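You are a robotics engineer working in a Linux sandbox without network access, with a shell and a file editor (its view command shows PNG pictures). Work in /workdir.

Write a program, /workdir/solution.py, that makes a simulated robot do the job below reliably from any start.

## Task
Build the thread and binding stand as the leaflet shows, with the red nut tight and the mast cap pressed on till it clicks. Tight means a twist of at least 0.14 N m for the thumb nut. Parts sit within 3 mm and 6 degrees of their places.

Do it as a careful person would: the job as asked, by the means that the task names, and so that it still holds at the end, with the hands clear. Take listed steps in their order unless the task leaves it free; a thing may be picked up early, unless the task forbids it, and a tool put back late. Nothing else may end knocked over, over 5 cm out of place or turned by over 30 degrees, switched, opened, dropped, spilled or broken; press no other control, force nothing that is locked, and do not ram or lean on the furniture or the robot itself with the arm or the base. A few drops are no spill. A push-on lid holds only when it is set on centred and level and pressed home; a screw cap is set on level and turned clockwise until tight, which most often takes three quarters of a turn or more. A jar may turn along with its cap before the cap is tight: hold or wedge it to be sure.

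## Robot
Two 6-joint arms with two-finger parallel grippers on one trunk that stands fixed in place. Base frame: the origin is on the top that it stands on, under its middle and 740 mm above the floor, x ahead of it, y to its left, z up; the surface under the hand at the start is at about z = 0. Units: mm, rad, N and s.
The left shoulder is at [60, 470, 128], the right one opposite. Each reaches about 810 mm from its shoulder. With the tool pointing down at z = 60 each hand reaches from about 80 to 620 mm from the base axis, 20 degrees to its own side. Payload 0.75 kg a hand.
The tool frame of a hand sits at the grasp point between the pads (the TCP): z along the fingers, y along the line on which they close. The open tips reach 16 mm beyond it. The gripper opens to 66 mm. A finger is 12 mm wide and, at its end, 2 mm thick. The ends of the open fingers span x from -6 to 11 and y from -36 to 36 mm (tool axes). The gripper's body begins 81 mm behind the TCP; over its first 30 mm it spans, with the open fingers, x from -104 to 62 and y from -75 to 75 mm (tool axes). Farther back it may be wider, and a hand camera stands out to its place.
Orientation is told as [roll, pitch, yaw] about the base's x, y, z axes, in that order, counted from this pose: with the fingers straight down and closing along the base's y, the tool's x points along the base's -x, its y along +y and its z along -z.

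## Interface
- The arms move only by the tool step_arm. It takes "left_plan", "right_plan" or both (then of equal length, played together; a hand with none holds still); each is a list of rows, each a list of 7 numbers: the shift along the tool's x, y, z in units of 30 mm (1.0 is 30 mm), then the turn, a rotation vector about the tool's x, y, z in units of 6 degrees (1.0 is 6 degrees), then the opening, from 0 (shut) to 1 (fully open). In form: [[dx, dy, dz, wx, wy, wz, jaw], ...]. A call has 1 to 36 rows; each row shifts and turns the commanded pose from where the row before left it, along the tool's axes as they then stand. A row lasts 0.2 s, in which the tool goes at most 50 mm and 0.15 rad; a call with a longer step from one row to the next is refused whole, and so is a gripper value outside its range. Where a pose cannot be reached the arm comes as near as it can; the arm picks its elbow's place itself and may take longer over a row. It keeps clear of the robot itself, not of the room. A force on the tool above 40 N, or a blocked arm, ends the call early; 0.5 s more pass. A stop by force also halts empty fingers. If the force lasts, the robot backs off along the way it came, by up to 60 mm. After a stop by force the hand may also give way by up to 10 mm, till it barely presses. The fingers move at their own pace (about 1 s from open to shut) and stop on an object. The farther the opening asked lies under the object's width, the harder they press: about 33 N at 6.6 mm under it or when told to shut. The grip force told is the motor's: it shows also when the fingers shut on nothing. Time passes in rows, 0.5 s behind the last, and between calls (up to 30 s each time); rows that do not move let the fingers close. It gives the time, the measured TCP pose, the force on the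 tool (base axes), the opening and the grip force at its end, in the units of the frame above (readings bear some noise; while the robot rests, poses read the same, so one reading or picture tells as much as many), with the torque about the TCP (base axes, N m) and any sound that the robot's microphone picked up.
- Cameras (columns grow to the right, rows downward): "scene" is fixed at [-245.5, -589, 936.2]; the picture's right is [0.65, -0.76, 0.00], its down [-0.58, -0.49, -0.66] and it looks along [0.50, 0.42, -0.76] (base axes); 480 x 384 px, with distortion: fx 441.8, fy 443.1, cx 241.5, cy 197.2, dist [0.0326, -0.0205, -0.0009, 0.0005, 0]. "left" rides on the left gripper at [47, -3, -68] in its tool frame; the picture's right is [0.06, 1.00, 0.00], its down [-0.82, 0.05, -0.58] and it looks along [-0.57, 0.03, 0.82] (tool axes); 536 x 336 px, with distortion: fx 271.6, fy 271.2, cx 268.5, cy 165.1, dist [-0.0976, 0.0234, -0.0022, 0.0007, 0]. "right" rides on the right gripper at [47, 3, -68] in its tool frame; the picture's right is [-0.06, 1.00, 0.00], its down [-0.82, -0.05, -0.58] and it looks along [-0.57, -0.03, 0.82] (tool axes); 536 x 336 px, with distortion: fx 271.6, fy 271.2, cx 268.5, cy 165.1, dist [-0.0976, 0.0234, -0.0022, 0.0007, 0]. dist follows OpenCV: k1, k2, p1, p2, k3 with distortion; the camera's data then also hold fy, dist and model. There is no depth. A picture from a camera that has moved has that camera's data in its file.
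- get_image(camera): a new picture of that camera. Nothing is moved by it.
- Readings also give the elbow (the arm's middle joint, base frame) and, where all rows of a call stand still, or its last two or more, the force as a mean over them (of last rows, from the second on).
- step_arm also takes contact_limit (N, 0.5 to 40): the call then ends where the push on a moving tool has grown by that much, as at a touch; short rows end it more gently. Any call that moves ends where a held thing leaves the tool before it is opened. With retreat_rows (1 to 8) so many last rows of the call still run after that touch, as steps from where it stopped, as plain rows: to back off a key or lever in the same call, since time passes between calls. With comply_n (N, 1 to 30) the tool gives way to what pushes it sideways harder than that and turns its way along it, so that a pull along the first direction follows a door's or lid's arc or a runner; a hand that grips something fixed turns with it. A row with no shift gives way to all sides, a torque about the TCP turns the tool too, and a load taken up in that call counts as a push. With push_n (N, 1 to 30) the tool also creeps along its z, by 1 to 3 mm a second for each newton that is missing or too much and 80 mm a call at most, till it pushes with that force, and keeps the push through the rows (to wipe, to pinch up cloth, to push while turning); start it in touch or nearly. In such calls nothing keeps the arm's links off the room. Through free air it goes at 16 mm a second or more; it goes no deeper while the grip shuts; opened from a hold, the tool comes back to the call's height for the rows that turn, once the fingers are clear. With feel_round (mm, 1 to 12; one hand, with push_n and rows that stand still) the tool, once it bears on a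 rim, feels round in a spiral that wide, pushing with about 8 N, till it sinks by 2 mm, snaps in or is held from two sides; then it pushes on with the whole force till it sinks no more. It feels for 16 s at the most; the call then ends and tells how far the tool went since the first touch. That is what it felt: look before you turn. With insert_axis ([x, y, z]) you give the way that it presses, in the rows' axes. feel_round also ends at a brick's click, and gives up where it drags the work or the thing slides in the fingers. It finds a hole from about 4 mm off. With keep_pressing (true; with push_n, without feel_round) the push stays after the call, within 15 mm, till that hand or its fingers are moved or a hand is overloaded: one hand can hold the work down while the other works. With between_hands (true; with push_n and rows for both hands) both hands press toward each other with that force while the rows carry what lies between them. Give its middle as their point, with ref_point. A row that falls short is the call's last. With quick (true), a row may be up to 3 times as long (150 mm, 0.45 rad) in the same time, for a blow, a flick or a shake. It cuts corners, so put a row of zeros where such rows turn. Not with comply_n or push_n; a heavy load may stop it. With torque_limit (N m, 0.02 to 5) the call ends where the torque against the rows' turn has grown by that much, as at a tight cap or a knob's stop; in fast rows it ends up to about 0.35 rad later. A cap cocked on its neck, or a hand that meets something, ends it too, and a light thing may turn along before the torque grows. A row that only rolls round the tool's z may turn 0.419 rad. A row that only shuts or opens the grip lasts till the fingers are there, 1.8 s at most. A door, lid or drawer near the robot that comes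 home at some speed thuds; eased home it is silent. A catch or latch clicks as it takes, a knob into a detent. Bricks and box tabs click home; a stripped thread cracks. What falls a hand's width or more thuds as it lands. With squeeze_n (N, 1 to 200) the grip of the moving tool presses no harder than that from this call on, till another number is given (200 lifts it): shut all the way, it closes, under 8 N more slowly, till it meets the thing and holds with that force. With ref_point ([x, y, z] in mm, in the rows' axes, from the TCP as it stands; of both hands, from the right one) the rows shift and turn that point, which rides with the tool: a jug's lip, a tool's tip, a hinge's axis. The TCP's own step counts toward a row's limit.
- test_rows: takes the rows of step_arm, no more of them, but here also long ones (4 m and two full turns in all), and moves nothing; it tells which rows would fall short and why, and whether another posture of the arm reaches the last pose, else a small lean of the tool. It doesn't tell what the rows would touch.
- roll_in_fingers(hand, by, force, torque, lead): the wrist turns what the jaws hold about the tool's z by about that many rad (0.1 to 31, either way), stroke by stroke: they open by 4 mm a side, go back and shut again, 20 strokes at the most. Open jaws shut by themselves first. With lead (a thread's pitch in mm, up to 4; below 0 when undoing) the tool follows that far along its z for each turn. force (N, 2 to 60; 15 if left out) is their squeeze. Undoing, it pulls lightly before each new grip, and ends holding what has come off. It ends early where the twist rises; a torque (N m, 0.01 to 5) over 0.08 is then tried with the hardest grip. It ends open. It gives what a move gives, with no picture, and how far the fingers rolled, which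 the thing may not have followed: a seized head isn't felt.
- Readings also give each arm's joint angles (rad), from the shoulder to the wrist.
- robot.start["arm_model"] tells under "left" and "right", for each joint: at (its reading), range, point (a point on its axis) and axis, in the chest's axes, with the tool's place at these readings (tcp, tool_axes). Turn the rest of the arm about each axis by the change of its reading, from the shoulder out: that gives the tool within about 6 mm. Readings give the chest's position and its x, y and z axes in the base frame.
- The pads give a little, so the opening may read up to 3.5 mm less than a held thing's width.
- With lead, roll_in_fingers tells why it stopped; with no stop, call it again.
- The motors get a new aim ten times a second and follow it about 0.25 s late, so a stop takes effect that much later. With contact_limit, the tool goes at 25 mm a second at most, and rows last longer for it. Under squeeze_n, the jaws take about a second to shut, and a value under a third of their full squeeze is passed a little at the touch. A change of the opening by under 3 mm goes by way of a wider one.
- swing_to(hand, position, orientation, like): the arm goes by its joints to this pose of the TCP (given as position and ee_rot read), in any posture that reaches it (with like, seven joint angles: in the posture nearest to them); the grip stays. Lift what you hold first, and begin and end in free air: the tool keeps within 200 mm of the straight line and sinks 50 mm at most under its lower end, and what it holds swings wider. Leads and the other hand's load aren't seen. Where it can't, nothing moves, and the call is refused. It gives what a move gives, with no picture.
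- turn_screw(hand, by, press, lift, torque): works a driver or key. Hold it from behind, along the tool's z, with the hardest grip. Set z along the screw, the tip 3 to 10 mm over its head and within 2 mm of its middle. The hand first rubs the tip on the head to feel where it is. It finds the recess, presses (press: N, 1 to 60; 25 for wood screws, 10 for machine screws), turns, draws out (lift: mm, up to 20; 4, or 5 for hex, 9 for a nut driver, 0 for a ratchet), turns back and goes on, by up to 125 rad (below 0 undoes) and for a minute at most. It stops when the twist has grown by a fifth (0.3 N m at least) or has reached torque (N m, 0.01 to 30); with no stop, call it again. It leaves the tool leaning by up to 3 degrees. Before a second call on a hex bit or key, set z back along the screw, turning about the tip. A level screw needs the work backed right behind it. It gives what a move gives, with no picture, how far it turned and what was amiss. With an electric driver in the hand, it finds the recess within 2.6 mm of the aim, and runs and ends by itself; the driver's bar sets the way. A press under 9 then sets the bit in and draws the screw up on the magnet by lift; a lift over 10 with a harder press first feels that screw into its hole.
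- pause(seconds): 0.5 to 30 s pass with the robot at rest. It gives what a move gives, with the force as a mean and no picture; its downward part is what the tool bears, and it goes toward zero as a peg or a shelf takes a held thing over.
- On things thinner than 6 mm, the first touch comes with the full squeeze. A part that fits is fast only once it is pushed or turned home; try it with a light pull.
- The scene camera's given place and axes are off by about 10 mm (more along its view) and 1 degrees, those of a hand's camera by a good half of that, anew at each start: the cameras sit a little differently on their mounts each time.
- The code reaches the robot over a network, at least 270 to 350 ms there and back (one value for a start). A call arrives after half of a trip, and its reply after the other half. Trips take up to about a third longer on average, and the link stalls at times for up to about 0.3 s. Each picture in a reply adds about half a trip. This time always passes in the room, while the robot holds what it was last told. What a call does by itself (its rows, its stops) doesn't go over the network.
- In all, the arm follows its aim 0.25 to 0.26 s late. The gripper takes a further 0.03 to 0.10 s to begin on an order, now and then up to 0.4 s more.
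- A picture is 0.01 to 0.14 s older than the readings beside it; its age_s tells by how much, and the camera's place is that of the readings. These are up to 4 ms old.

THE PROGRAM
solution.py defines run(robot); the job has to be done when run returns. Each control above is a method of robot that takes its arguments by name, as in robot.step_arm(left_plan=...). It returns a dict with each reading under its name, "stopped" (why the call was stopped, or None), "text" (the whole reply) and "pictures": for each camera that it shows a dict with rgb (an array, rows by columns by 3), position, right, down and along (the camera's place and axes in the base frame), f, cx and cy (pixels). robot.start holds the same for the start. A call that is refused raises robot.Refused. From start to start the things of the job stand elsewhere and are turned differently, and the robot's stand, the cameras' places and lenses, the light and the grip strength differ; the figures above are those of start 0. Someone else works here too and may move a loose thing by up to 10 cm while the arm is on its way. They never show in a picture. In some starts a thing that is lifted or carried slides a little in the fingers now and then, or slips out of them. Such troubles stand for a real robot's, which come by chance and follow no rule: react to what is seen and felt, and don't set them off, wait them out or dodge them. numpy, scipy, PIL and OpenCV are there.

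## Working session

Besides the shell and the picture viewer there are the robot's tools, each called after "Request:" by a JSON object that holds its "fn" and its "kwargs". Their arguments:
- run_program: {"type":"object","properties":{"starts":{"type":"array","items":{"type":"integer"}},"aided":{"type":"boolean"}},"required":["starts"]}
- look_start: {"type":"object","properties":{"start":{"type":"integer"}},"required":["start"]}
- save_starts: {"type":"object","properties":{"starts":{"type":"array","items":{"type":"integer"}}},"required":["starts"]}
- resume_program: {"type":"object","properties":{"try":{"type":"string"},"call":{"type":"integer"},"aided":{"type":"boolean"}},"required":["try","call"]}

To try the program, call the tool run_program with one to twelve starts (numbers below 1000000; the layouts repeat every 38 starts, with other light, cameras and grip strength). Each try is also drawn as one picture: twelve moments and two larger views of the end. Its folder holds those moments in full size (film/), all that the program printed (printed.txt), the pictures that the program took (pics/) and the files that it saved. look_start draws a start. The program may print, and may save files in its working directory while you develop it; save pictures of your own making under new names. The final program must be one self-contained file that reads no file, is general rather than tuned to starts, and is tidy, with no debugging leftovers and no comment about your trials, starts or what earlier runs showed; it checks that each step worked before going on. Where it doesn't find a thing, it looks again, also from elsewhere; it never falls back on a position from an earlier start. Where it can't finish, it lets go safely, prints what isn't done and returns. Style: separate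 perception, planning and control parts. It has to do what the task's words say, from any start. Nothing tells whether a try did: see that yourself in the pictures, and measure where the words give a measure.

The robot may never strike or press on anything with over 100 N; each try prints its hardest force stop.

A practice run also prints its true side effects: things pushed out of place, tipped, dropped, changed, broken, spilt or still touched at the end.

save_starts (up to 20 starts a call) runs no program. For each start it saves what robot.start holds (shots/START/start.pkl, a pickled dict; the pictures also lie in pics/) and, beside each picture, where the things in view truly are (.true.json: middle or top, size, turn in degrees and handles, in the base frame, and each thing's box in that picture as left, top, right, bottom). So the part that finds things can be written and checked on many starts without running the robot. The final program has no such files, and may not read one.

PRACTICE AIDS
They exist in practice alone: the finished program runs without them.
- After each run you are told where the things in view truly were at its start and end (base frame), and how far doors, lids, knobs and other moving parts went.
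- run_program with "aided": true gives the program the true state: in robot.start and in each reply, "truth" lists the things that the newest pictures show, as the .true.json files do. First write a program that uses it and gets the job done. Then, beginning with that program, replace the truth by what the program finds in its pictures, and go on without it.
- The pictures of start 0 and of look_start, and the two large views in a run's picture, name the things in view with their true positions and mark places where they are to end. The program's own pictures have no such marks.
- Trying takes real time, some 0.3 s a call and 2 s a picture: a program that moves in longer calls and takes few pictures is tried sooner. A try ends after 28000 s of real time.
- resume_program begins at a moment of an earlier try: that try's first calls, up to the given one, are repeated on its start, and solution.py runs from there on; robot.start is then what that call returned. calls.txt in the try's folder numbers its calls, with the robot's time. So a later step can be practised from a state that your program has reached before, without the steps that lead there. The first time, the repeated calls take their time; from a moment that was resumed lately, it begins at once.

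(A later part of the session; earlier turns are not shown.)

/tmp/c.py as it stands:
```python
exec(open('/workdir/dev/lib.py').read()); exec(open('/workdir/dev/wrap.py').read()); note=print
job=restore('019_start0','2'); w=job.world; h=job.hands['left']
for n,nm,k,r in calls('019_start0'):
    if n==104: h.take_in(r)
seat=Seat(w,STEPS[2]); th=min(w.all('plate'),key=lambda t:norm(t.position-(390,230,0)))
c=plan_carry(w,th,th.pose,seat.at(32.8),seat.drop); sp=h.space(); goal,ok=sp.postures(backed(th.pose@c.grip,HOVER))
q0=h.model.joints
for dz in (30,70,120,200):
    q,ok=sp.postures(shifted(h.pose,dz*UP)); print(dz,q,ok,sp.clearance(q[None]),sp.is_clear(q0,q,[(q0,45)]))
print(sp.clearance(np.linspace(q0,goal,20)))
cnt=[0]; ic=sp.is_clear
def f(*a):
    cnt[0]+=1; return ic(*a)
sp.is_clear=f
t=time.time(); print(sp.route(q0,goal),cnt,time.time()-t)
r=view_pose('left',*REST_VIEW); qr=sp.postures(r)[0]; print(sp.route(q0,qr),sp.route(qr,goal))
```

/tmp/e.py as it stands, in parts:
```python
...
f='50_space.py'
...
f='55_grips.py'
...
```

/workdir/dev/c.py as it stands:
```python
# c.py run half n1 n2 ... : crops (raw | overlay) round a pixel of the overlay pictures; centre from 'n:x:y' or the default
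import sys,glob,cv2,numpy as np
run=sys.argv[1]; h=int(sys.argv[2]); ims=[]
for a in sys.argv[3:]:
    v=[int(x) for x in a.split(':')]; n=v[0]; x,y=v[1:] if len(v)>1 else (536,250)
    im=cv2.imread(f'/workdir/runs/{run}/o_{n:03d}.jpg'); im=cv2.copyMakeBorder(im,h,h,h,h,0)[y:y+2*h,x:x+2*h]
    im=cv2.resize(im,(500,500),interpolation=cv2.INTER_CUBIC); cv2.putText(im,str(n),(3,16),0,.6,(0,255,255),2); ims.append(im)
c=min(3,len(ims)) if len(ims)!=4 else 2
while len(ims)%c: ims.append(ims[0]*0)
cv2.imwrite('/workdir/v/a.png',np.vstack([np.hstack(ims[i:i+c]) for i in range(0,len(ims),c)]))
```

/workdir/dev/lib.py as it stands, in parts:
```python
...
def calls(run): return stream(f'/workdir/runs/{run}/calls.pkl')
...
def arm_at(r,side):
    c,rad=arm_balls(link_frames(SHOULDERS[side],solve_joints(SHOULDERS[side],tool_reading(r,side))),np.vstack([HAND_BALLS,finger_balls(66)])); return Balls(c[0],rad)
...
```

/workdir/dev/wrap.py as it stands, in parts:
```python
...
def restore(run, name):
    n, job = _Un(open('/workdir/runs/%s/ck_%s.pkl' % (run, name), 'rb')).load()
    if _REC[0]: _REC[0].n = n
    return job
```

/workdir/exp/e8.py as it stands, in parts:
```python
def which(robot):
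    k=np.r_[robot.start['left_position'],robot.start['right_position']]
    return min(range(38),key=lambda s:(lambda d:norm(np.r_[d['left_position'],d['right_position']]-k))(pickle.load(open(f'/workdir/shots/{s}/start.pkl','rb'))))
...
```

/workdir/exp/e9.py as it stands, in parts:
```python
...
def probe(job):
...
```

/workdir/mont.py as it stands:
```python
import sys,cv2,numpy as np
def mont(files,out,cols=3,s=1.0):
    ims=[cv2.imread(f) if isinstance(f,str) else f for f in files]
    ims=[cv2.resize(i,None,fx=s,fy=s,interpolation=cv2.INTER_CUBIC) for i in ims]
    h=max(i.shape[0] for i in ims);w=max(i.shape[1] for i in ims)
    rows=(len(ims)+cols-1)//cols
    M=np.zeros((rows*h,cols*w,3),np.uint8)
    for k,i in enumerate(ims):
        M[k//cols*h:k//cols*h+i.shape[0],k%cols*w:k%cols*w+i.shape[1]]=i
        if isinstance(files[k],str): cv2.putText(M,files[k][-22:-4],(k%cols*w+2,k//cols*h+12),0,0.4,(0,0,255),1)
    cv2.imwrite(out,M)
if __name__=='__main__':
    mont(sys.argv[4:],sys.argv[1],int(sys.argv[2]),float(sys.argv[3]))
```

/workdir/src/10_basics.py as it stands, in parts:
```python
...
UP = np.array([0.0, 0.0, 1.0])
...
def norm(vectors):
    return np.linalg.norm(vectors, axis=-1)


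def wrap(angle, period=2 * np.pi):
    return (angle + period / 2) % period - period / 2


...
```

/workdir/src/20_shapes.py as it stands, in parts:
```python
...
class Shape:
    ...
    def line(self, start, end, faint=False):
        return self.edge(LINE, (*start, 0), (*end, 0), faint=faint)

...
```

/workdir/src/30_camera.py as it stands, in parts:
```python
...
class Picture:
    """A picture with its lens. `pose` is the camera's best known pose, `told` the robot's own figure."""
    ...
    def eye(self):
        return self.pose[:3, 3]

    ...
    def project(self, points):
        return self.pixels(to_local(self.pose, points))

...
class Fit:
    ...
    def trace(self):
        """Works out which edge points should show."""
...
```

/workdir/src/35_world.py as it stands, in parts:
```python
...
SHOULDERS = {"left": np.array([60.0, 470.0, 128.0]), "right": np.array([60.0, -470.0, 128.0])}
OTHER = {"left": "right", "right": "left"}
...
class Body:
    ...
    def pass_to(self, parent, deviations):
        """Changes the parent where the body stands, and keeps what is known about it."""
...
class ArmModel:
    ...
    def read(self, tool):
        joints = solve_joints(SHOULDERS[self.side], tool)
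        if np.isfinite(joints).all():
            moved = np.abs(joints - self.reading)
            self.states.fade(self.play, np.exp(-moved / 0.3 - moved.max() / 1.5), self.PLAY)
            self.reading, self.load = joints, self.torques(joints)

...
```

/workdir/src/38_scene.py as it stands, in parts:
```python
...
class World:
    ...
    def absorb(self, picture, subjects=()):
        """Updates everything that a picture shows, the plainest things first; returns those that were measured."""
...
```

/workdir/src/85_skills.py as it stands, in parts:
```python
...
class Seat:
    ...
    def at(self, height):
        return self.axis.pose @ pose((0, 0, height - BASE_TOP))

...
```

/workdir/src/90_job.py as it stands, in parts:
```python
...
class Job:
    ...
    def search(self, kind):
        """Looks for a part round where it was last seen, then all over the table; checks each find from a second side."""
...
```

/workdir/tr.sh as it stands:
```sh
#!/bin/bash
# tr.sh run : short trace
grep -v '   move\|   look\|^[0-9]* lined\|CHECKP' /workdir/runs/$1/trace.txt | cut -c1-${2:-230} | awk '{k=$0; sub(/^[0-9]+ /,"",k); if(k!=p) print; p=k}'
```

```bash
cd /workdir; cat runs/020_start0/trace.txt | head -5 | cut -c1-200; for s in 6 13 5 4 7; do echo "--- $s"; ./tr.sh 020_start$s 2000 | grep -v "^ *File\|^    \|=====\|TEXT" | sed 's/ROLL.*chest axes[^|]*|/ROLL /' | cut -c1-420 | head -60; done
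```

```text
2 CRASH Traceback (most recent call last):
  File "solution.py", line 2200, in run
    survey(job.world,list(job.hands.values())); checkpoint(job,'0')
    ~~~~~~^^^^^^^^^^^^^^^^^^^^^^^^^^^^^^^^^^^^
  File "solution.py", line 1732, in survey
--- 6
42 carry right -2.595 [518.52 -12.21   6.  ] 67.923 29.845 False
69 down pin [ 0.59  0.19 15.06] [0.21 0.33] 7.9
72 placed pin True [ 0.01 20.52 15.06] [ 0.16 -0.12]
72 carry left -2.453 [549.34 210.07  -0.  ] 23.143 19.897 False
100 down plate [ 0.31  0.02 32.43] [ 0.06 -0.14] 10.4
103 placed plate True [ 0.22 20.66 32.35] [ 0.25 -0.26]
103 carry right -2.381 [203.32  57.64  -0.  ] 17.5 0.0 False
137 down foam [ 0.76 -0.6  36.39] [0.01 0.3 ] 10.3
140 placed foam True [ 0.32 20.04 36.82] [ 0.14 -0.06]
140 carry right -1.446 [214.2  -40.24   0.01] 31.5 0.0 False
170 down holder [ 0.15 -0.28 49.14] [ 0.19 -0.23] 10.7
173 placed holder True [ 0.56 19.93 48.55] [ 0.27 -0.28]
173 carry left -2.329 [479.83 326.49   0.01] 102.923 29.845 False
208 down yellow cone [ 2.46 -1.22 46.  ] [ 0.73 -0.89] 9.0
211 placed yellow cone True [ 0.84 20.35 44.44] [ 0.17 -0.05]
--- 13
42 carry right -1.625 [ 419.9  -350.89    0.  ] 17.5 0.0 False
78 down felt [ 0.34 -0.23 24.33] [-0.07 -0.01] 8.0
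81 placed felt True [   0.03 -122.98   24.13] [-0.01  0.09]
81 carry right -1.664 [ 456.25 -186.88   -0.01] 22.0 0.0 False
84 SETBACK the disc is not where it was
84 carry right -2.262 [ 174.1  -263.93   -0.  ] 23.327 9.948 False
117 down disc [ 0.56 -0.17 31.28] [ 0.04 -0.05] 11.7
120 placed disc True [   0.16 -122.82   31.36] [-0.19 -0.32]
120 carry right -3.214 [ 517.54 -409.91    0.  ] 29.172 12.715 False
128 SETBACK the roll is not in the fingers
132 carry right -3.217 [ 512.7 -408.8   -0. ] 29.172 12.715 False
161 down roll [ 0.38 -0.56 39.81] [-0.27  0.31] 2.9
164 placed roll True [  -0.39 -122.85   35.45] [-0.06 -0.04]
164 carry right -1.56 [ 379.77 -180.     -0.01] 22.0 0.0 False
198 down disc [ 0.06  0.31 56.11] [0.07 0.2 ] 12.6
201 placed disc True [   0.04 -122.63   56.22] [0.03 0.12]
201 carry left -2.445 [498.71 140.45  -0.  ] 20.827 9.948 False
231 down collar [ 2.04 -1.54 72.69] [ 3.58 -5.69] 10.3
234 placed collar True [   0.09 -122.57   71.96] [ 0.09 -0.14]
234 carry left -2.446 [504.55  29.89   0.  ] 21.275 19.897 [ 110. -140.]
253 carry right -1.48 [ 109.46 -140.4    -0.  ] 20.5 0.0 False
274 nut [ 0.06  0.07 93.61] 11.3 [342.   -19.65 111.51]
275 ROLL fingers rolled: 2.67|strokes: 5|stopped: the arm has no room for the strokes ['stopped', 'text', 'time_s', 'chest position', 'chest axes', 'fingers rolled', 'strokes', 'pictures']
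276 nut True [-1.42 -0.6  92.28] [342.38 -19.01 111.47]
277 ROLL stopped: the force on the tool changed by as much as was asked; the commanded pose is now the measured one|fingers rolled: 0.559|strokes: 1 ['stopped', 'text', 'time_s', 'chest position', 'chest axes', 'fingers rolled', 'strokes', 'pictures']
278 nut True [-1.03 -0.95 92.03] [343.38 -19.25 161.38]
279 ROLL fingers rolled: 0.0|strokes: 0|stopped: the jaws are shut, and hold nothing ['stopped', 'text', 'time_s', 'chest position', 'chest axes', 'fingers rolled', 'strokes', 'pictures']
280 nut True [-0.91 -1.12 92.  ] [344.2  -18.66 162.49]
281 ROLL fingers rolled: 0.0|strokes: 0|stopped: the jaws are shut, and hold nothing ['stopped', 'text', 'time_s', 'chest position', 'chest axes', 'fingers rolled', 'strokes', 'pictures']
282 nut True [-0.88 -1.15 91.95] [344.11 -18.67 162.8 ]
283 ROLL fingers rolled: 0.0|strokes: 0|stopped: the jaws are shut, and hold nothing ['stopped', 'text', 'time_s', 'chest position', 'chest axes', 'fingers rolled', 'strokes', 'pictures']
284 nut True [-0.88 -1.16 91.95] [343.9  -18.78 163.2 ]
285 ROLL fingers rolled: 0.0|strokes: 0|stopped: the jaws are shut, and hold nothing ['stopped', 'text', 'time_s', 'chest position', 'chest axes', 'fingers rolled', 'strokes', 'pictures']
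286 nut True [-0.83 -1.2  91.95] [343.9  -18.68 163.4 ]
--- 5
42 carry right -1.502 [ 489.25 -307.14   -0.  ] 17.5 0.0 False
66 down felt [ 0.88 -1.1  85.35] [-0.5  0. ] 13.3
79 down felt [ 0.31 -0.4  24.43] [0.01 0.26] 11.0
82 placed felt True [   0.07 -122.48   24.4 ] [ 0.18 -0.09]
82 carry right -1.504 [ 489.38 -437.73   -0.  ] 22.0 0.0 False
113 down disc [ 0.86  0.22 31.31] [0.03 0.16] 11.5
116 placed disc True [   0.29 -122.13   31.6 ] [ 0.18 -0.07]
116 carry right -3.176 [ 503.24 -598.38    0.  ] 27.849 7.959 False
145 down roll [ 0.69 -0.6  40.31] [0.01 0.37] 3.6
148 placed roll True [   0.03 -122.39   35.41] [0.15 0.2 ]
148 carry right -1.482 [ 320.94 -413.03   -0.01] 22.0 0.0 False
178 down disc [ 0.63  0.03 56.27] [-0.2   0.27] 13.0
181 placed disc True [   0.26 -122.32   56.59] [0.09 0.09]
181 carry right -2.175 [ 444.32 -131.4     0.  ] 19.5 0.0 False
209 down collar [-0.83 -0.08 72.37] [0.08 0.42] 7.9
212 placed collar True [   0.13 -122.41   71.89] [-0.    0.02]
212 carry right -1.716 [441.83 -22.43   0.01] 21.133 9.948 [210. -40.]
231 carry right -1.388 [209.4 -42.9   0. ] 20.5 0.0 False
253 nut [ 0.08 -0.18 93.96] 10.2 [ 334.77 -170.09  112.52]
254 ROLL fingers rolled: 3.002|strokes: 3 ['stopped', 'text', 'time_s', 'chest position', 'chest axes', 'fingers rolled', 'strokes', 'pictures']
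255 nut True [-0.11 -0.04 93.22] [ 333.98 -170.14  111.89]
256 ROLL fingers rolled: 6.301|strokes: 4 ['stopped', 'text', 'time_s', 'chest position', 'chest axes', 'fingers rolled', 'strokes', 'pictures']
257 nut True [-0.   -0.35 91.85] [ 335.18 -170.77  111.47]
258 ROLL fingers rolled: 12.008|strokes: 5 ['stopped', 'text', 'time_s', 'chest position', 'chest axes', 'fingers rolled', 'strokes', 'pictures']
259 nut True [ 0.12 -0.34 89.88] [ 334.69 -170.03  109.9 ]
260 ROLL fingers rolled: 16.598|strokes: 7|stopped: the twist at the wrist rose to the torque asked for ['stopped', 'text', 'time_s', 'chest position', 'chest axes', 'fingers rolled', 'strokes', 'pictures']
261 nut True [ 0.39 -0.44 86.11] [ 334.14 -170.41  108.43]
--- 4
42 carry left -1.651 [451.22 157.34   6.  ] 186.827 9.948 False
70 down mast [ 0.84 -0.69 14.48] [-0.39  0.13] 7.1
73 placed mast True [ 0.03 82.64 14.92] [-0.24 -0.11]
73 carry left -2.995 [232.41  74.38  -0.  ] 20.643 19.897 False
102 down guide [  0.07   0.02 240.48] [-0.52  0.94] 8.6
105 placed guide True [  0.68  82.22 240.36] [-0.07 -0.01]
105 carry right -3.422 [ 465.15 -213.6     0.01] 21.923 29.845 False
129 down cap [  0.24  -0.41 261.65] [-0.24 -0.09] 8.6
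142 down cap [  0.29  -0.6  254.05] [0.61 1.21] 9.1
144 cap [  0.1   -0.9  253.99] 8.1 [343.89  35.34 276.12] ['stopped', 'text', 'time_s', 'chest position', 'chest axes', 'pictures']
146 cap [ -0.18  -1.74 253.61] 11.6 [343.7   34.61 275.79] ['stopped', 'text', 'time_s', 'chest position', 'chest axes', 'pictures']
148 cap [ -0.1   -1.53 253.6 ] 10.8 [343.9   35.01 275.81] ['stopped', 'text', 'time_s', 'chest position', 'chest axes', 'pictures']
150 cap [ -0.16  -1.39 253.07] 11.7 [344.04  35.38 275.31] ['stopped', 'text', 'time_s', 'chest position', 'chest axes', 'pictures']
152 cap [ -0.46  -2.03 252.89] 12.0 [343.76  34.85 275.19] ['stopped', 'text', 'time_s', 'chest position', 'chest axes', 'pictures']
154 cap [ -0.79  -2.44 252.29] 13.8 [343.51  34.5  274.66] ['stopped', 'text', 'time_s', 'chest position', 'chest axes', 'heard', 'pictures']
156 cap [ -0.75  -2.3  252.23] 13.6 [343.53  34.58 274.64] ['stopped', 'text', 'time_s', 'chest position', 'chest axes', 'pictures']
158 cap [ -0.7   -1.83 252.23] 14.0 [343.56  35.16 274.64] ['stopped', 'text', 'time_s', 'chest position', 'chest axes', 'pictures']
160 cap [ -0.5   -1.32 252.31] 14.0 [343.77  35.68 274.62] ['stopped', 'text', 'time_s', 'chest position', 'chest axes', 'pictures']
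162 cap [ -0.42  -1.43 252.28] 17.1 [343.86  35.62 274.5 ] ['stopped', 'text', 'time_s', 'chest position', 'chest axes', 'pictures']
166 placed cap True [  0.62  81.89 252.71] [-0.19  0.22]
--- 7
42 carry left -1.477 [463.91 166.03   6.  ] 186.827 9.948 False
71 down mast [ 1.24  0.25 14.8 ] [-0.24 -0.18] 8.0
74 placed mast True [ 0.53 82.78 14.93] [0.17 0.1 ]
74 carry right -4.607 [473.96 -52.47  -0.01] 20.659 39.794 False
101 down guide [ -0.68  -1.02 252.73] [-0.67 -2.68] 10.7
109 down guide [ -3.2    0.64 253.31] [-1.07 -2.47] 11.9
117 down guide [ -2.63  -0.28 252.98] [-1.52 -2.17] 11.6
124 down guide [ -0.19  -0.31 242.28] [-0.23  0.35] 5.1
127 placed guide True [  0.27  82.8  240.48] [-0.24  0.4 ]
127 carry left -2.918 [ 192.96 -161.5     0.  ] 21.923 29.845 False
156 down cap [  0.01  -0.47 254.89] [-0.3  -0.46] 9.2
158 cap [ -0.06  -0.25 254.8 ] 9.5 [329.62  81.63 276.24] ['stopped', 'text', 'time_s', 'chest position', 'chest axes', 'pictures']
160 cap [ -0.02  -0.11 254.54] 10.4 [329.8   81.59 276.05] ['stopped', 'text', 'time_s', 'chest position', 'chest axes', 'pictures']
162 cap [  0.07  -0.05 254.3 ] 11.6 [329.94  81.43 275.87] ['stopped', 'text', 'time_s', 'chest position', 'chest axes', 'pictures']
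164 cap [ -0.79   1.73 252.12] 13.2 [329.64  81.81 275.17] ['stopped', 'text', 'time_s', 'chest position', 'chest axes', 'pictures']
166 cap [ -0.53   1.66 252.03] 13.2 [329.76  81.83 275.04] ['stopped', 'text', 'time_s', 'chest position', 'chest axes', 'pictures']
168 cap [  0.     1.06 252.04] 15.4 [330.22  81.44 275.05] ['stopped', 'text', 'time_s', 'chest position', 'chest axes', 'pictures']
170 cap [  0.24   0.54 251.87] 15.7 [330.37  81.07 274.92] ['stopped', 'text', 'time_s', 'chest position', 'chest axes', 'pictures']
172 cap [  0.1    0.67 251.74] 16.6 [330.11  81.38 274.81] ['stopped', 'text', 'time_s', 'chest position', 'chest axes', 'pictures']
174 cap [  0.51  -0.2  251.69] 18.7 [330.38  80.71 274.8 ] ['stopped', 'text', 'time_s', 'chest position', 'chest axes', 'pictures']
176 cap [  0.74  -0.35 251.58] 20.4 [330.59  80.7  274.72] ['stopped', 'text', 'time_s', 'chest position', 'chest axes', 'pictures']
180 placed cap True [ -0.    84.24 254.82] [-0.03 -0.06]
```

```bash
cd /workdir && grep PROBE runs/020_start2/trace.txt | head -3 | cut -c1-700; grep TEXT runs/020_start[47]/trace.txt | cut -c1-300 | head
```

```text
7 PROBE [ 165. -437.] 17 0 right hand would fall short: row 12, 13, 14, 15, 16, 17, 18, 19, 20 (row 12: the arm would meet the robot's body; short by 12.0 mm and 0.0 rad; no clear posture reaches the last pose from here)
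8 PROBE [ 165. -437.] 17 -15 right hand would fall short: row 12, 13, 14, 15, 16, 17, 18, 19, 20 (row 12: the arm would meet the robot's body; short by 11.0 mm and 0.0 rad; no clear posture reaches the last pose from here; it does with the tool turned by [-0.454, 0.244, 0.087] rad about the base axes)
9 PROBE [ 165. -437.] 17 -30 right hand would fall short: row 12, 13, 14, 15, 16, 17, 18, 19, 20 (row 12: the arm would meet the robot's body; short by 11.0 mm and 0.0 rad; no clear posture reaches the last pose from here; it does with the tool turned by [-0.07, 0.244, 0.0] rad about the base axes)
```

```bash
cd /workdir && cat > /tmp/a.py <<'E'
exec(open('/workdir/dev/lib.py').read())
for run in ('020_start4','020_start7','020_start13','020_start5','020_start6'):
  for n,nm,k,r in calls(run):
    if 'heard' in r: print(run,n,nm,r['heard'])
    if run=='020_start13' and n in (275,277): print(r['text'].replace('\n',' | ')[330:])
E
python /tmp/a.py; awk '$1>=120 && $1<=140' runs/020_start13/trace.txt | cut -c1-200;  python dev/c.py 020_start7 90 156:536:300 162:536:300 164:536:300 176:536:300 180:536:300 124:536:300
```

```text
020_start4 153 step_arm snap
tion: [342.6, -22.4, 112.3] | right_ee_rot: [0.021, -0.066, -2.042] | right_ft_force: [-3.2, -3.9, -0.2] | right_ft_torque: [-0.02, -0.36, 0.0] | right_opening: 30.3 | right_gripper_force: 13.5 | right_joint angles: [1.018, 0.717, 0.0, 0.866, -0.026, 1.623, 3.058] | right_elbow: [187.7, -263.5, 314.5] | chest position: [0.0, 0.0, 128.1] | chest axes: [[1.0, 0.0, 0.0], [0.0, 1.0, 0.0], [0.0, 0.0, 1.0]] | fingers rolled: 2.67 | strokes: 5 | stopped: the arm has no room for the strokes
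on: [343.2, -22.4, 162.3] | right_ee_rot: [-0.042, -0.067, -1.077] | right_ft_force: [-4.0, -7.5, -4.1] | right_ft_torque: [0.15, -0.11, 0.02] | right_opening: 65.7 | right_gripper_force: 0.0 | right_joint angles: [1.019, 0.752, 0.0, 0.635, -0.037, 1.822, 2.089] | right_elbow: [190.2, -256.6, 305.8] | chest position: [0.0, 0.0, 128.1] | chest axes: [[1.0, 0.0, 0.0], [0.0, 1.0, 0.0], [0.0, 0.0, 1.0]] | stopped: the force on the tool changed by as much as was asked; the commanded pose is now the measured one | fingers rolled: 0.559 | strokes: 1
120    look left 8 failed [] []
120 placed disc True [   0.16 -122.82   31.36] [-0.19 -0.32]
120 CHECKPOINT 12 cpu 60.184
120 ===== 12 roll
120 carry right -3.214 [ 517.54 -409.91    0.  ] 29.172 12.715 False
121    move left 31 err [1.87 0.76 0.54] F [6.6, -1.3, 4.4] 66.0
122    move right 20 err [-0.06 -1.75  1.94] F [11.1, -0.5, -0.9] 44.7
123    look right 1 failed [] []
124    move right 5 err [-0.73  0.37 -0.43] F [2.1, -1.1, 4.1] 44.7
125    look right 1 failed [] []
126    move right 5 err [-0.54 -0.55 -1.12] F [0.4, 0.5, 3.4] 44.7
128    move right 5 err [0.05 1.77 0.95] F [0.9, 1.4, -5.7] 0.0
128 SETBACK the roll is not in the fingers
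129    move right 5 err [-0.25  0.58  0.53] F [7.9, 1.4, -0.8] 65.8
130    look right 1 failed [] ['new roll']
131    move right 16 err [-0.25 -0.31 -0.75] F [-9.2, -4.8, -2.8] 65.8
132    look right 1 failed [] []
132 carry right -3.217 [ 512.7 -408.8   -0. ] 29.172 12.715 False
133    move right 15 err [0.28 0.3  0.5 ] F [9.4, 3.1, -1.2] 44.5
134    look right 1 failed [] []
135    move right 4 err [-1.15 -1.61 -1.45] F [-2.3, -1.4, 1.8] 44.5
136    look right 1 failed [] []
137    move right 5 err [ 0.43 -0.05  0.1 ] F [1.2, 0.9, 3.8] 44.5
139    move right 5 err [-0.89  0.28  0.27] F [-0.1, 0.1, -6.8] 29.2
140    look right 1 failed [] [] roll [  5.94 -31.14  31.9 ] [-9.5  -7.92]
```

View /workdir/v/a.png

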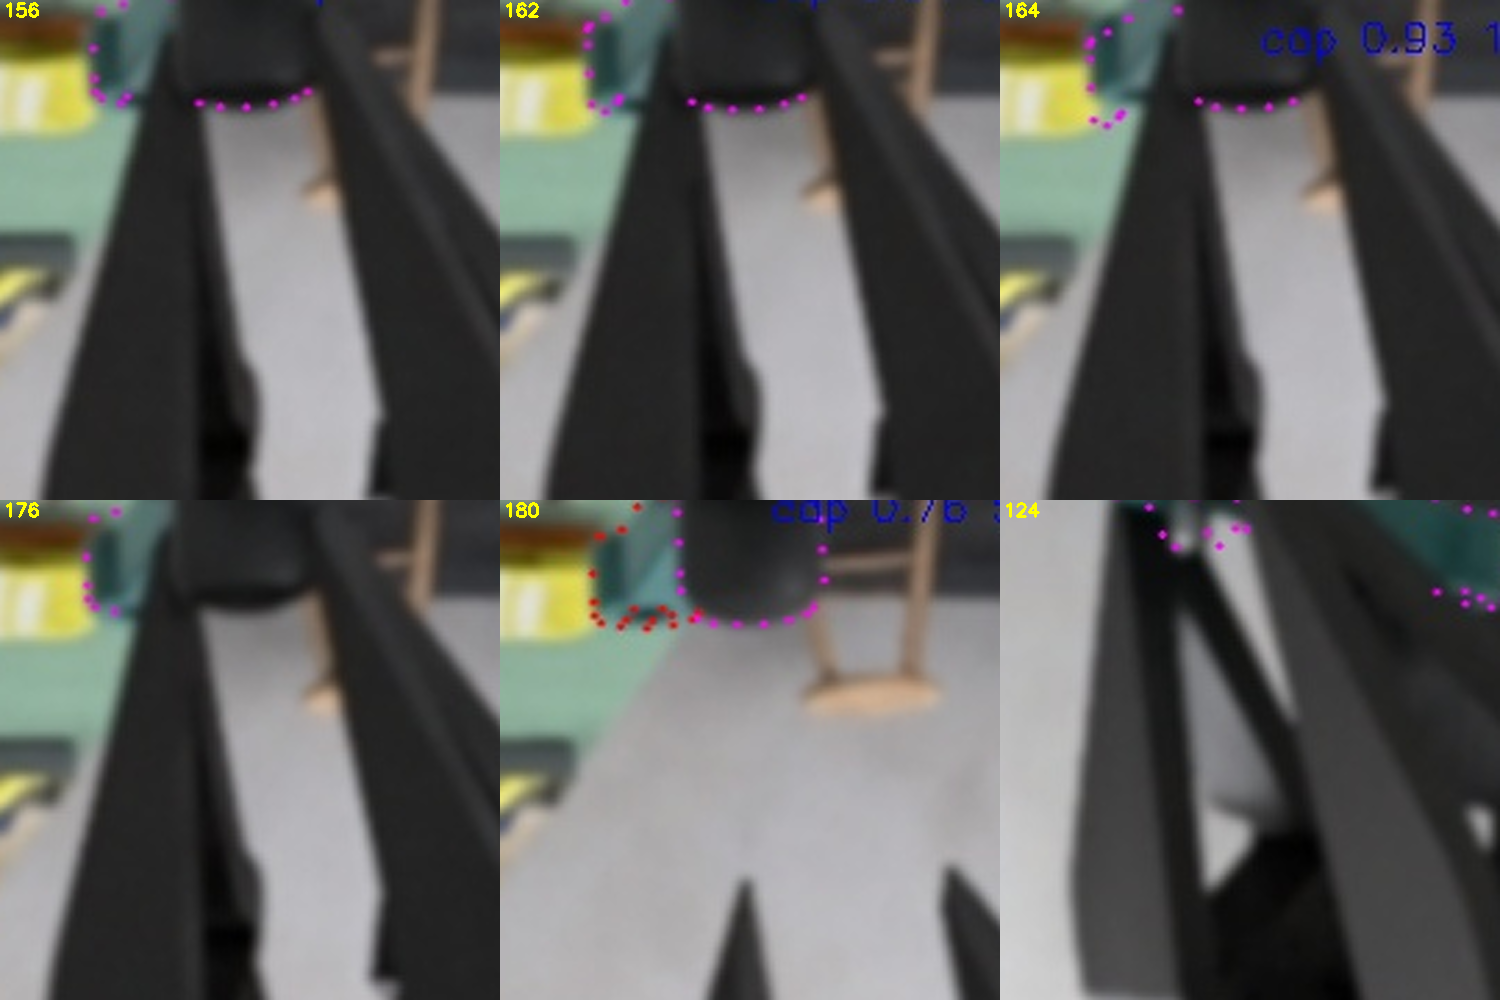

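```bash
cd /workdir && cat > dev/z.py <<'E'
# z.py run:n:half[:x:y] ... raw zoomed crops (turned upright) from recorded pictures
exec(open('/workdir/dev/lib.py').read())
ims=[]; want={}
for a in sys.argv[1:]:
    v=a.split(':'); want.setdefault(v[0],[]).append([int(x) for x in v[1:]])
for run,L in want.items():
    P={n:next(iter(r['pictures'].values()))['rgb'] for n,nm,k,r in calls(run) if n in [l[0] for l in L]}
    for l in L:
        n,h=l[:2]; x,y=l[2:] if len(l)>2 else (268,105)
        im=cv2.copyMakeBorder(np.array(P[n])[...,::-1],h,h,h,h,0)[y:y+2*h,x:x+2*h][::-1,::-1]
        im=cv2.resize(im,(400,400),interpolation=cv2.INTER_CUBIC); cv2.putText(im,f'{run} {n}',(3,16),0,.5,(0,255,255),1); ims.append(im)
c=min(4,len(ims)) if len(ims)!=6 else 3
while len(ims)%c: ims.append(ims[0]*0)
cv2.imwrite('/workdir/v/a.png',np.vstack([np.hstack(ims[i:i+c]) for i in range(0,len(ims),c)]))
E
python dev/z.py 020_start7:156:50 020_start7:176:50 020_start7:180:50 020_start4:142:50 020_start4:154:50 020_start4:166:50 020_start5:255:50 020_start5:261:50
```

```text
(no output)
```

View /workdir/v/a.png

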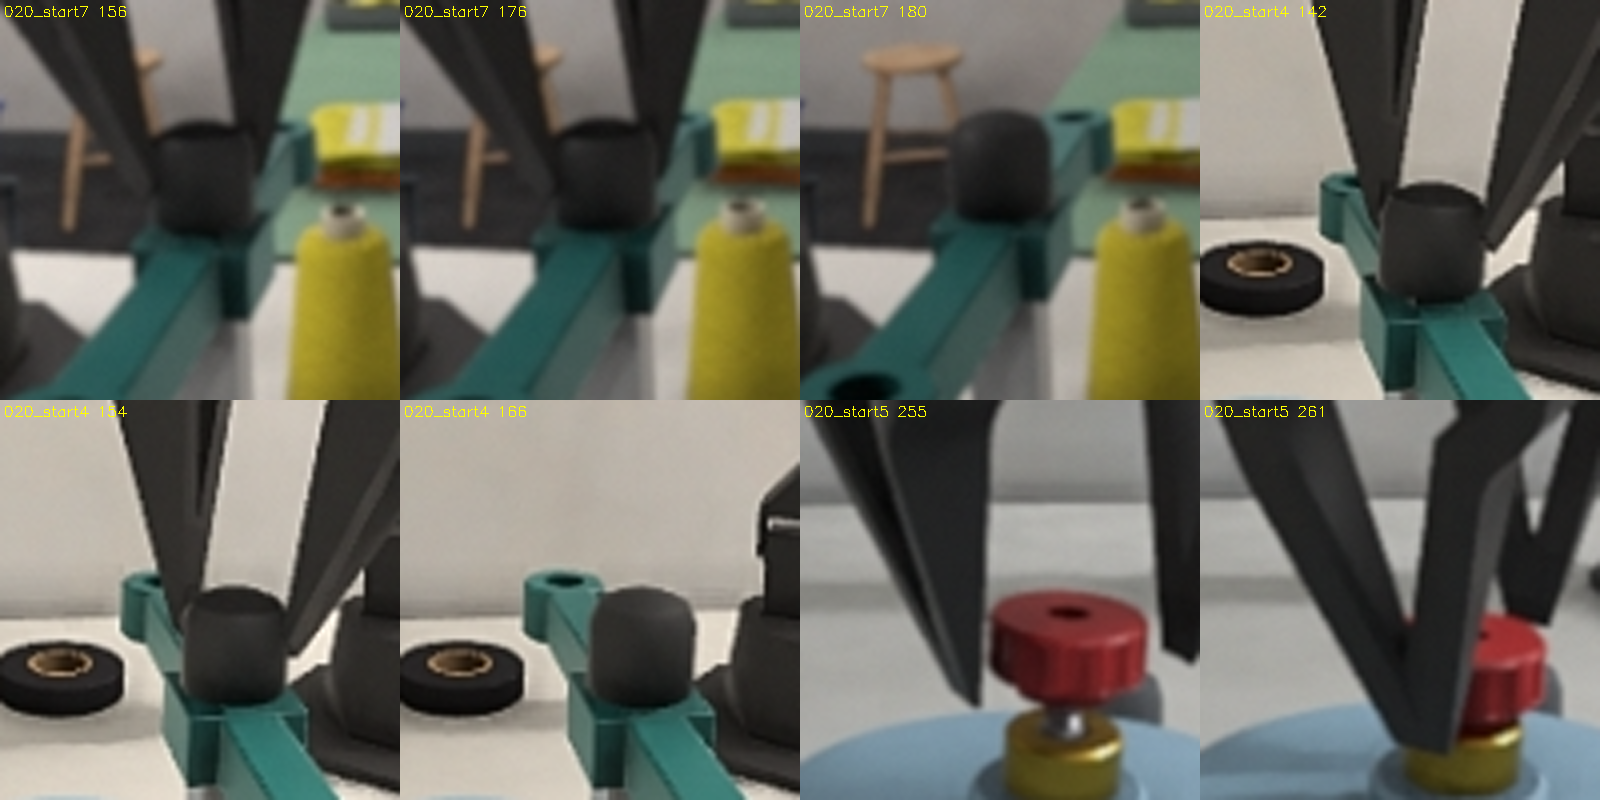

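```bash
cd /workdir && cat > /tmp/a.py <<'E'
exec(open('/workdir/dev/lib.py').read())
import re
S=SHOULDERS['right']; rows=[]
for l in open('runs/020_start2/trace.txt'):
    if 'PROBE' not in l: continue
    m=re.match(r'\d+ PROBE \[ *(-?\d+)\. +(-?\d+)\.\] (-?\d+) (-?\d+) (.*)',l)
    if not m: print(l[:150]); continue
    x,y,hd,lean=map(int,m.groups()[:4]); t=m.group(5); f=re.search(r'short: row ([\d, ]+)\(row (\d+): ([^;]*);',t)
    bad=[int(v) for v in f.group(1).replace(',',' ').split()] if f else []
    rows.append((x,y,hd,lean,bad,f.group(3) if f else ''))
pickle.dump(rows,open('/tmp/probe.pkl','wb'))
from collections import Counter; print(Counter(r[5] for r in rows))
last=None
for x,y,hd,lean,bad,why in rows:
    if (x,y)!=last: print('\n',(x,y),end=': '); last=(x,y)
    b=[v for v in bad if v>2]
    print(f"{hd}/{lean}:{(210-10*min(b)) if b else '-'}{'' if not b or max(b)==20 else '..%d'%(210-10*max(b))}{why[-4:] if why[-4:]!='body' else ''}",end=' ')
E
python /tmp/a.py
```

```text
127 PROBE [70  0] 0 0 right hand would fall short: row 17, 18, 19, 20 (row 17: the arm would meet the robot's body; short by 10.0 mm and 0.0 rad; no c
128 PROBE [70  0] 90 0 right hand would fall short: row 11, 12, 13, 14, 15, 16, 17, 18, 19, 20 (row 11: the arm would meet the robot's body; short by 
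129 PROBE [70  0] 180 0 right hand would fall short: row 4, 5, 6, 7, 8, 9, 10, 11, 12, 13, 14, 15, 16, 17, 18, 19, 20 (row 4: the arm would meet the r
130 PROBE [100   0] 0 0 every row is in reach

131 PROBE [100   0] 90 0 right hand would fall short: row 18, 19, 20 (row 18: the arm would meet the robot's body; short by 7.0 mm and 0.0 rad; no cle
132 PROBE [100   0] 180 0 right hand would fall short: row 13, 14, 15, 16, 17, 18, 19, 20 (row 13: the arm would meet the robot's body; short by 4.0 m
133 PROBE [130   0] 0 0 every row is in reach

134 PROBE [130   0] 90 0 every row is in reach

135 PROBE [130   0] 180 0 every row is in reach

136 PROBE [ 70 -80] 0 0 every row is in reach

137 PROBE [ 70 -80] 90 0 every row is in reach

138 PROBE [ 70 -80] 180 0 every row is in reach

139 PROBE [100 -80] 0 0 every row is in reach

140 PROBE [100 -80] 90 0 every row is in reach

141 PROBE [100 -80] 180 0 every row is in reach

142 PROBE [  30 -120] 0 0 every row is in reach

143 PROBE [  30 -120] 90 0 every row is in reach

144 PROBE [  30 -120] 180 0 every row is in reach

Counter({"the arm would meet the robot's body": 86, '': 34})

 (165, -437): 17/0:90 17/-15:90 17/-30:90 17/20:100 77/0:100 77/-15:100 77/-30:100 77/20:100 107/0:100 107/-15:100 107/-30:110 107/20:100 147/0:100 147/-15:100 147/-30:130 147/20:100 182/0:100 182/-15:110 182/-30:130 182/20:100 -73/0:100 -73/-15:100 -73/-30:100 -73/20:100 
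 (184, -432): 17/0:40 17/-15:- 17/-30:70..60 17/20:70 77/0:90 77/-15:90 77/-30:90 77/20:100 107/0:100 107/-15:90 107/-30:90 107/20:100 147/0:90 147/-15:90 147/-30:110 147/20:90 182/0:60 182/-15:100 182/-30:130 182/20:- -73/0:90 -73/-15:90 -73/-30:90 -73/20:100 
 (203, -426): 17/0:10 17/-15:- 17/-30:- 17/20:40 77/0:90 77/-15:90 77/-30:90 77/20:90 107/0:90 107/-15:90 107/-30:90 107/20:90 147/0:60 147/-15:70 147/-30:70 147/20:40 182/0:20 182/-15:80 182/-30:120 182/20:- -73/0:90 -73/-15:90 -73/-30:90 -73/20:90 
 (227, -418): 17/0:- 17/-15:- 17/-30:- 17/20:30 77/0:40 77/-15:- 77/-30:- 77/20:60 107/0:20 107/-15:20 107/-30:30 107/20:10 147/0:- 147/-15:40 147/-30:60 147/20:- 182/0:- 182/-15:50 182/-30:80 182/20:- -73/0:30 -73/-15:20 -73/-30:20 -73/20:30 
 (251, -411): 17/0:- 17/-15:- 17/-30:- 17/20:20 77/0:- 77/-15:- 77/-30:- 77/20:- 107/0:- 107/-15:- 107/-30:- 107/20:- 147/0:- 147/-15:- 147/-30:20 147/20:- 182/0:- 182/-15:20 182/-30:70 182/20:- -73/0:- -73/-15:- -73/-30:- -73/20:- 
```

```bash
cd /workdir && cat > /tmp/b.py <<'E'
exec(open('/workdir/dev/lib.py').read()); exec(open('/workdir/dev/wrap.py').read()); note=print
ims=[]
for run,ck,ns in (('020_start5','nut',(253,255,257,259)),('020_start13','nut',(274,278,280))):
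    job=restore(run,ck); w=job.world; seat=job.F.seat; th=job.F.thing
    if th.parent is not seat.base: th.pass_to(seat.base,[.3]*3+[.01]*3); th.place='stand'
    w.things=[t for t in w.things if t is not th]
    for n,nm,k,r in calls(run):
        if 'left_position' in r: last=r
        if n in ns:
            side=k['camera']; p=Picture(side,r['pictures'][side],66,arm_at(last,OTHER[side])); w.absorb(p)
            # rectify on the upright plane through the axis
            c=seat.at(0)[:3,3]; s=(c-p.eye)*(1,1,0); s/=norm(s); u=np.cross(s,UP); K=8
            X,Z=np.meshgrid(np.arange(-25,25,1/K),np.arange(120,65,-1/K)); U=p.project(c+X[...,None]*u+Z[...,None]*UP).astype(np.float32)
            im=cv2.remap(np.array(r['pictures'][side]['rgb'])[...,::-1],U,None,cv2.INTER_CUBIC).copy()
            for z in range(70,120,5): cv2.line(im,(0,(120-z)*K),(12,(120-z)*K),(0,255,255)); cv2.putText(im,str(z),(14,(120-z)*K+4),0,.35,(0,255,255))
            for x in range(-20,21,5): cv2.line(im,((x+25)*K,0),((x+25)*K,12),(0,255,255))
            print(n,'dip',np.degrees(np.arctan2(p.eye[2]-100,norm((c-p.eye)[:2])))); ims.append(im)
ims.append(ims[0]*0); cv2.imwrite('v/a.png',np.vstack([np.hstack(ims[:4]),np.hstack(ims[4:])]))
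E
python /tmp/b.py
```

```text
253 dip 20.3364520209888
255 dip 20.09745486088649
257 dip 19.738079700495206
259 dip 19.587149706410997
274 dip 28.375846677533122
278 dip 28.022277485075634
280 dip 28.02011084962114
```

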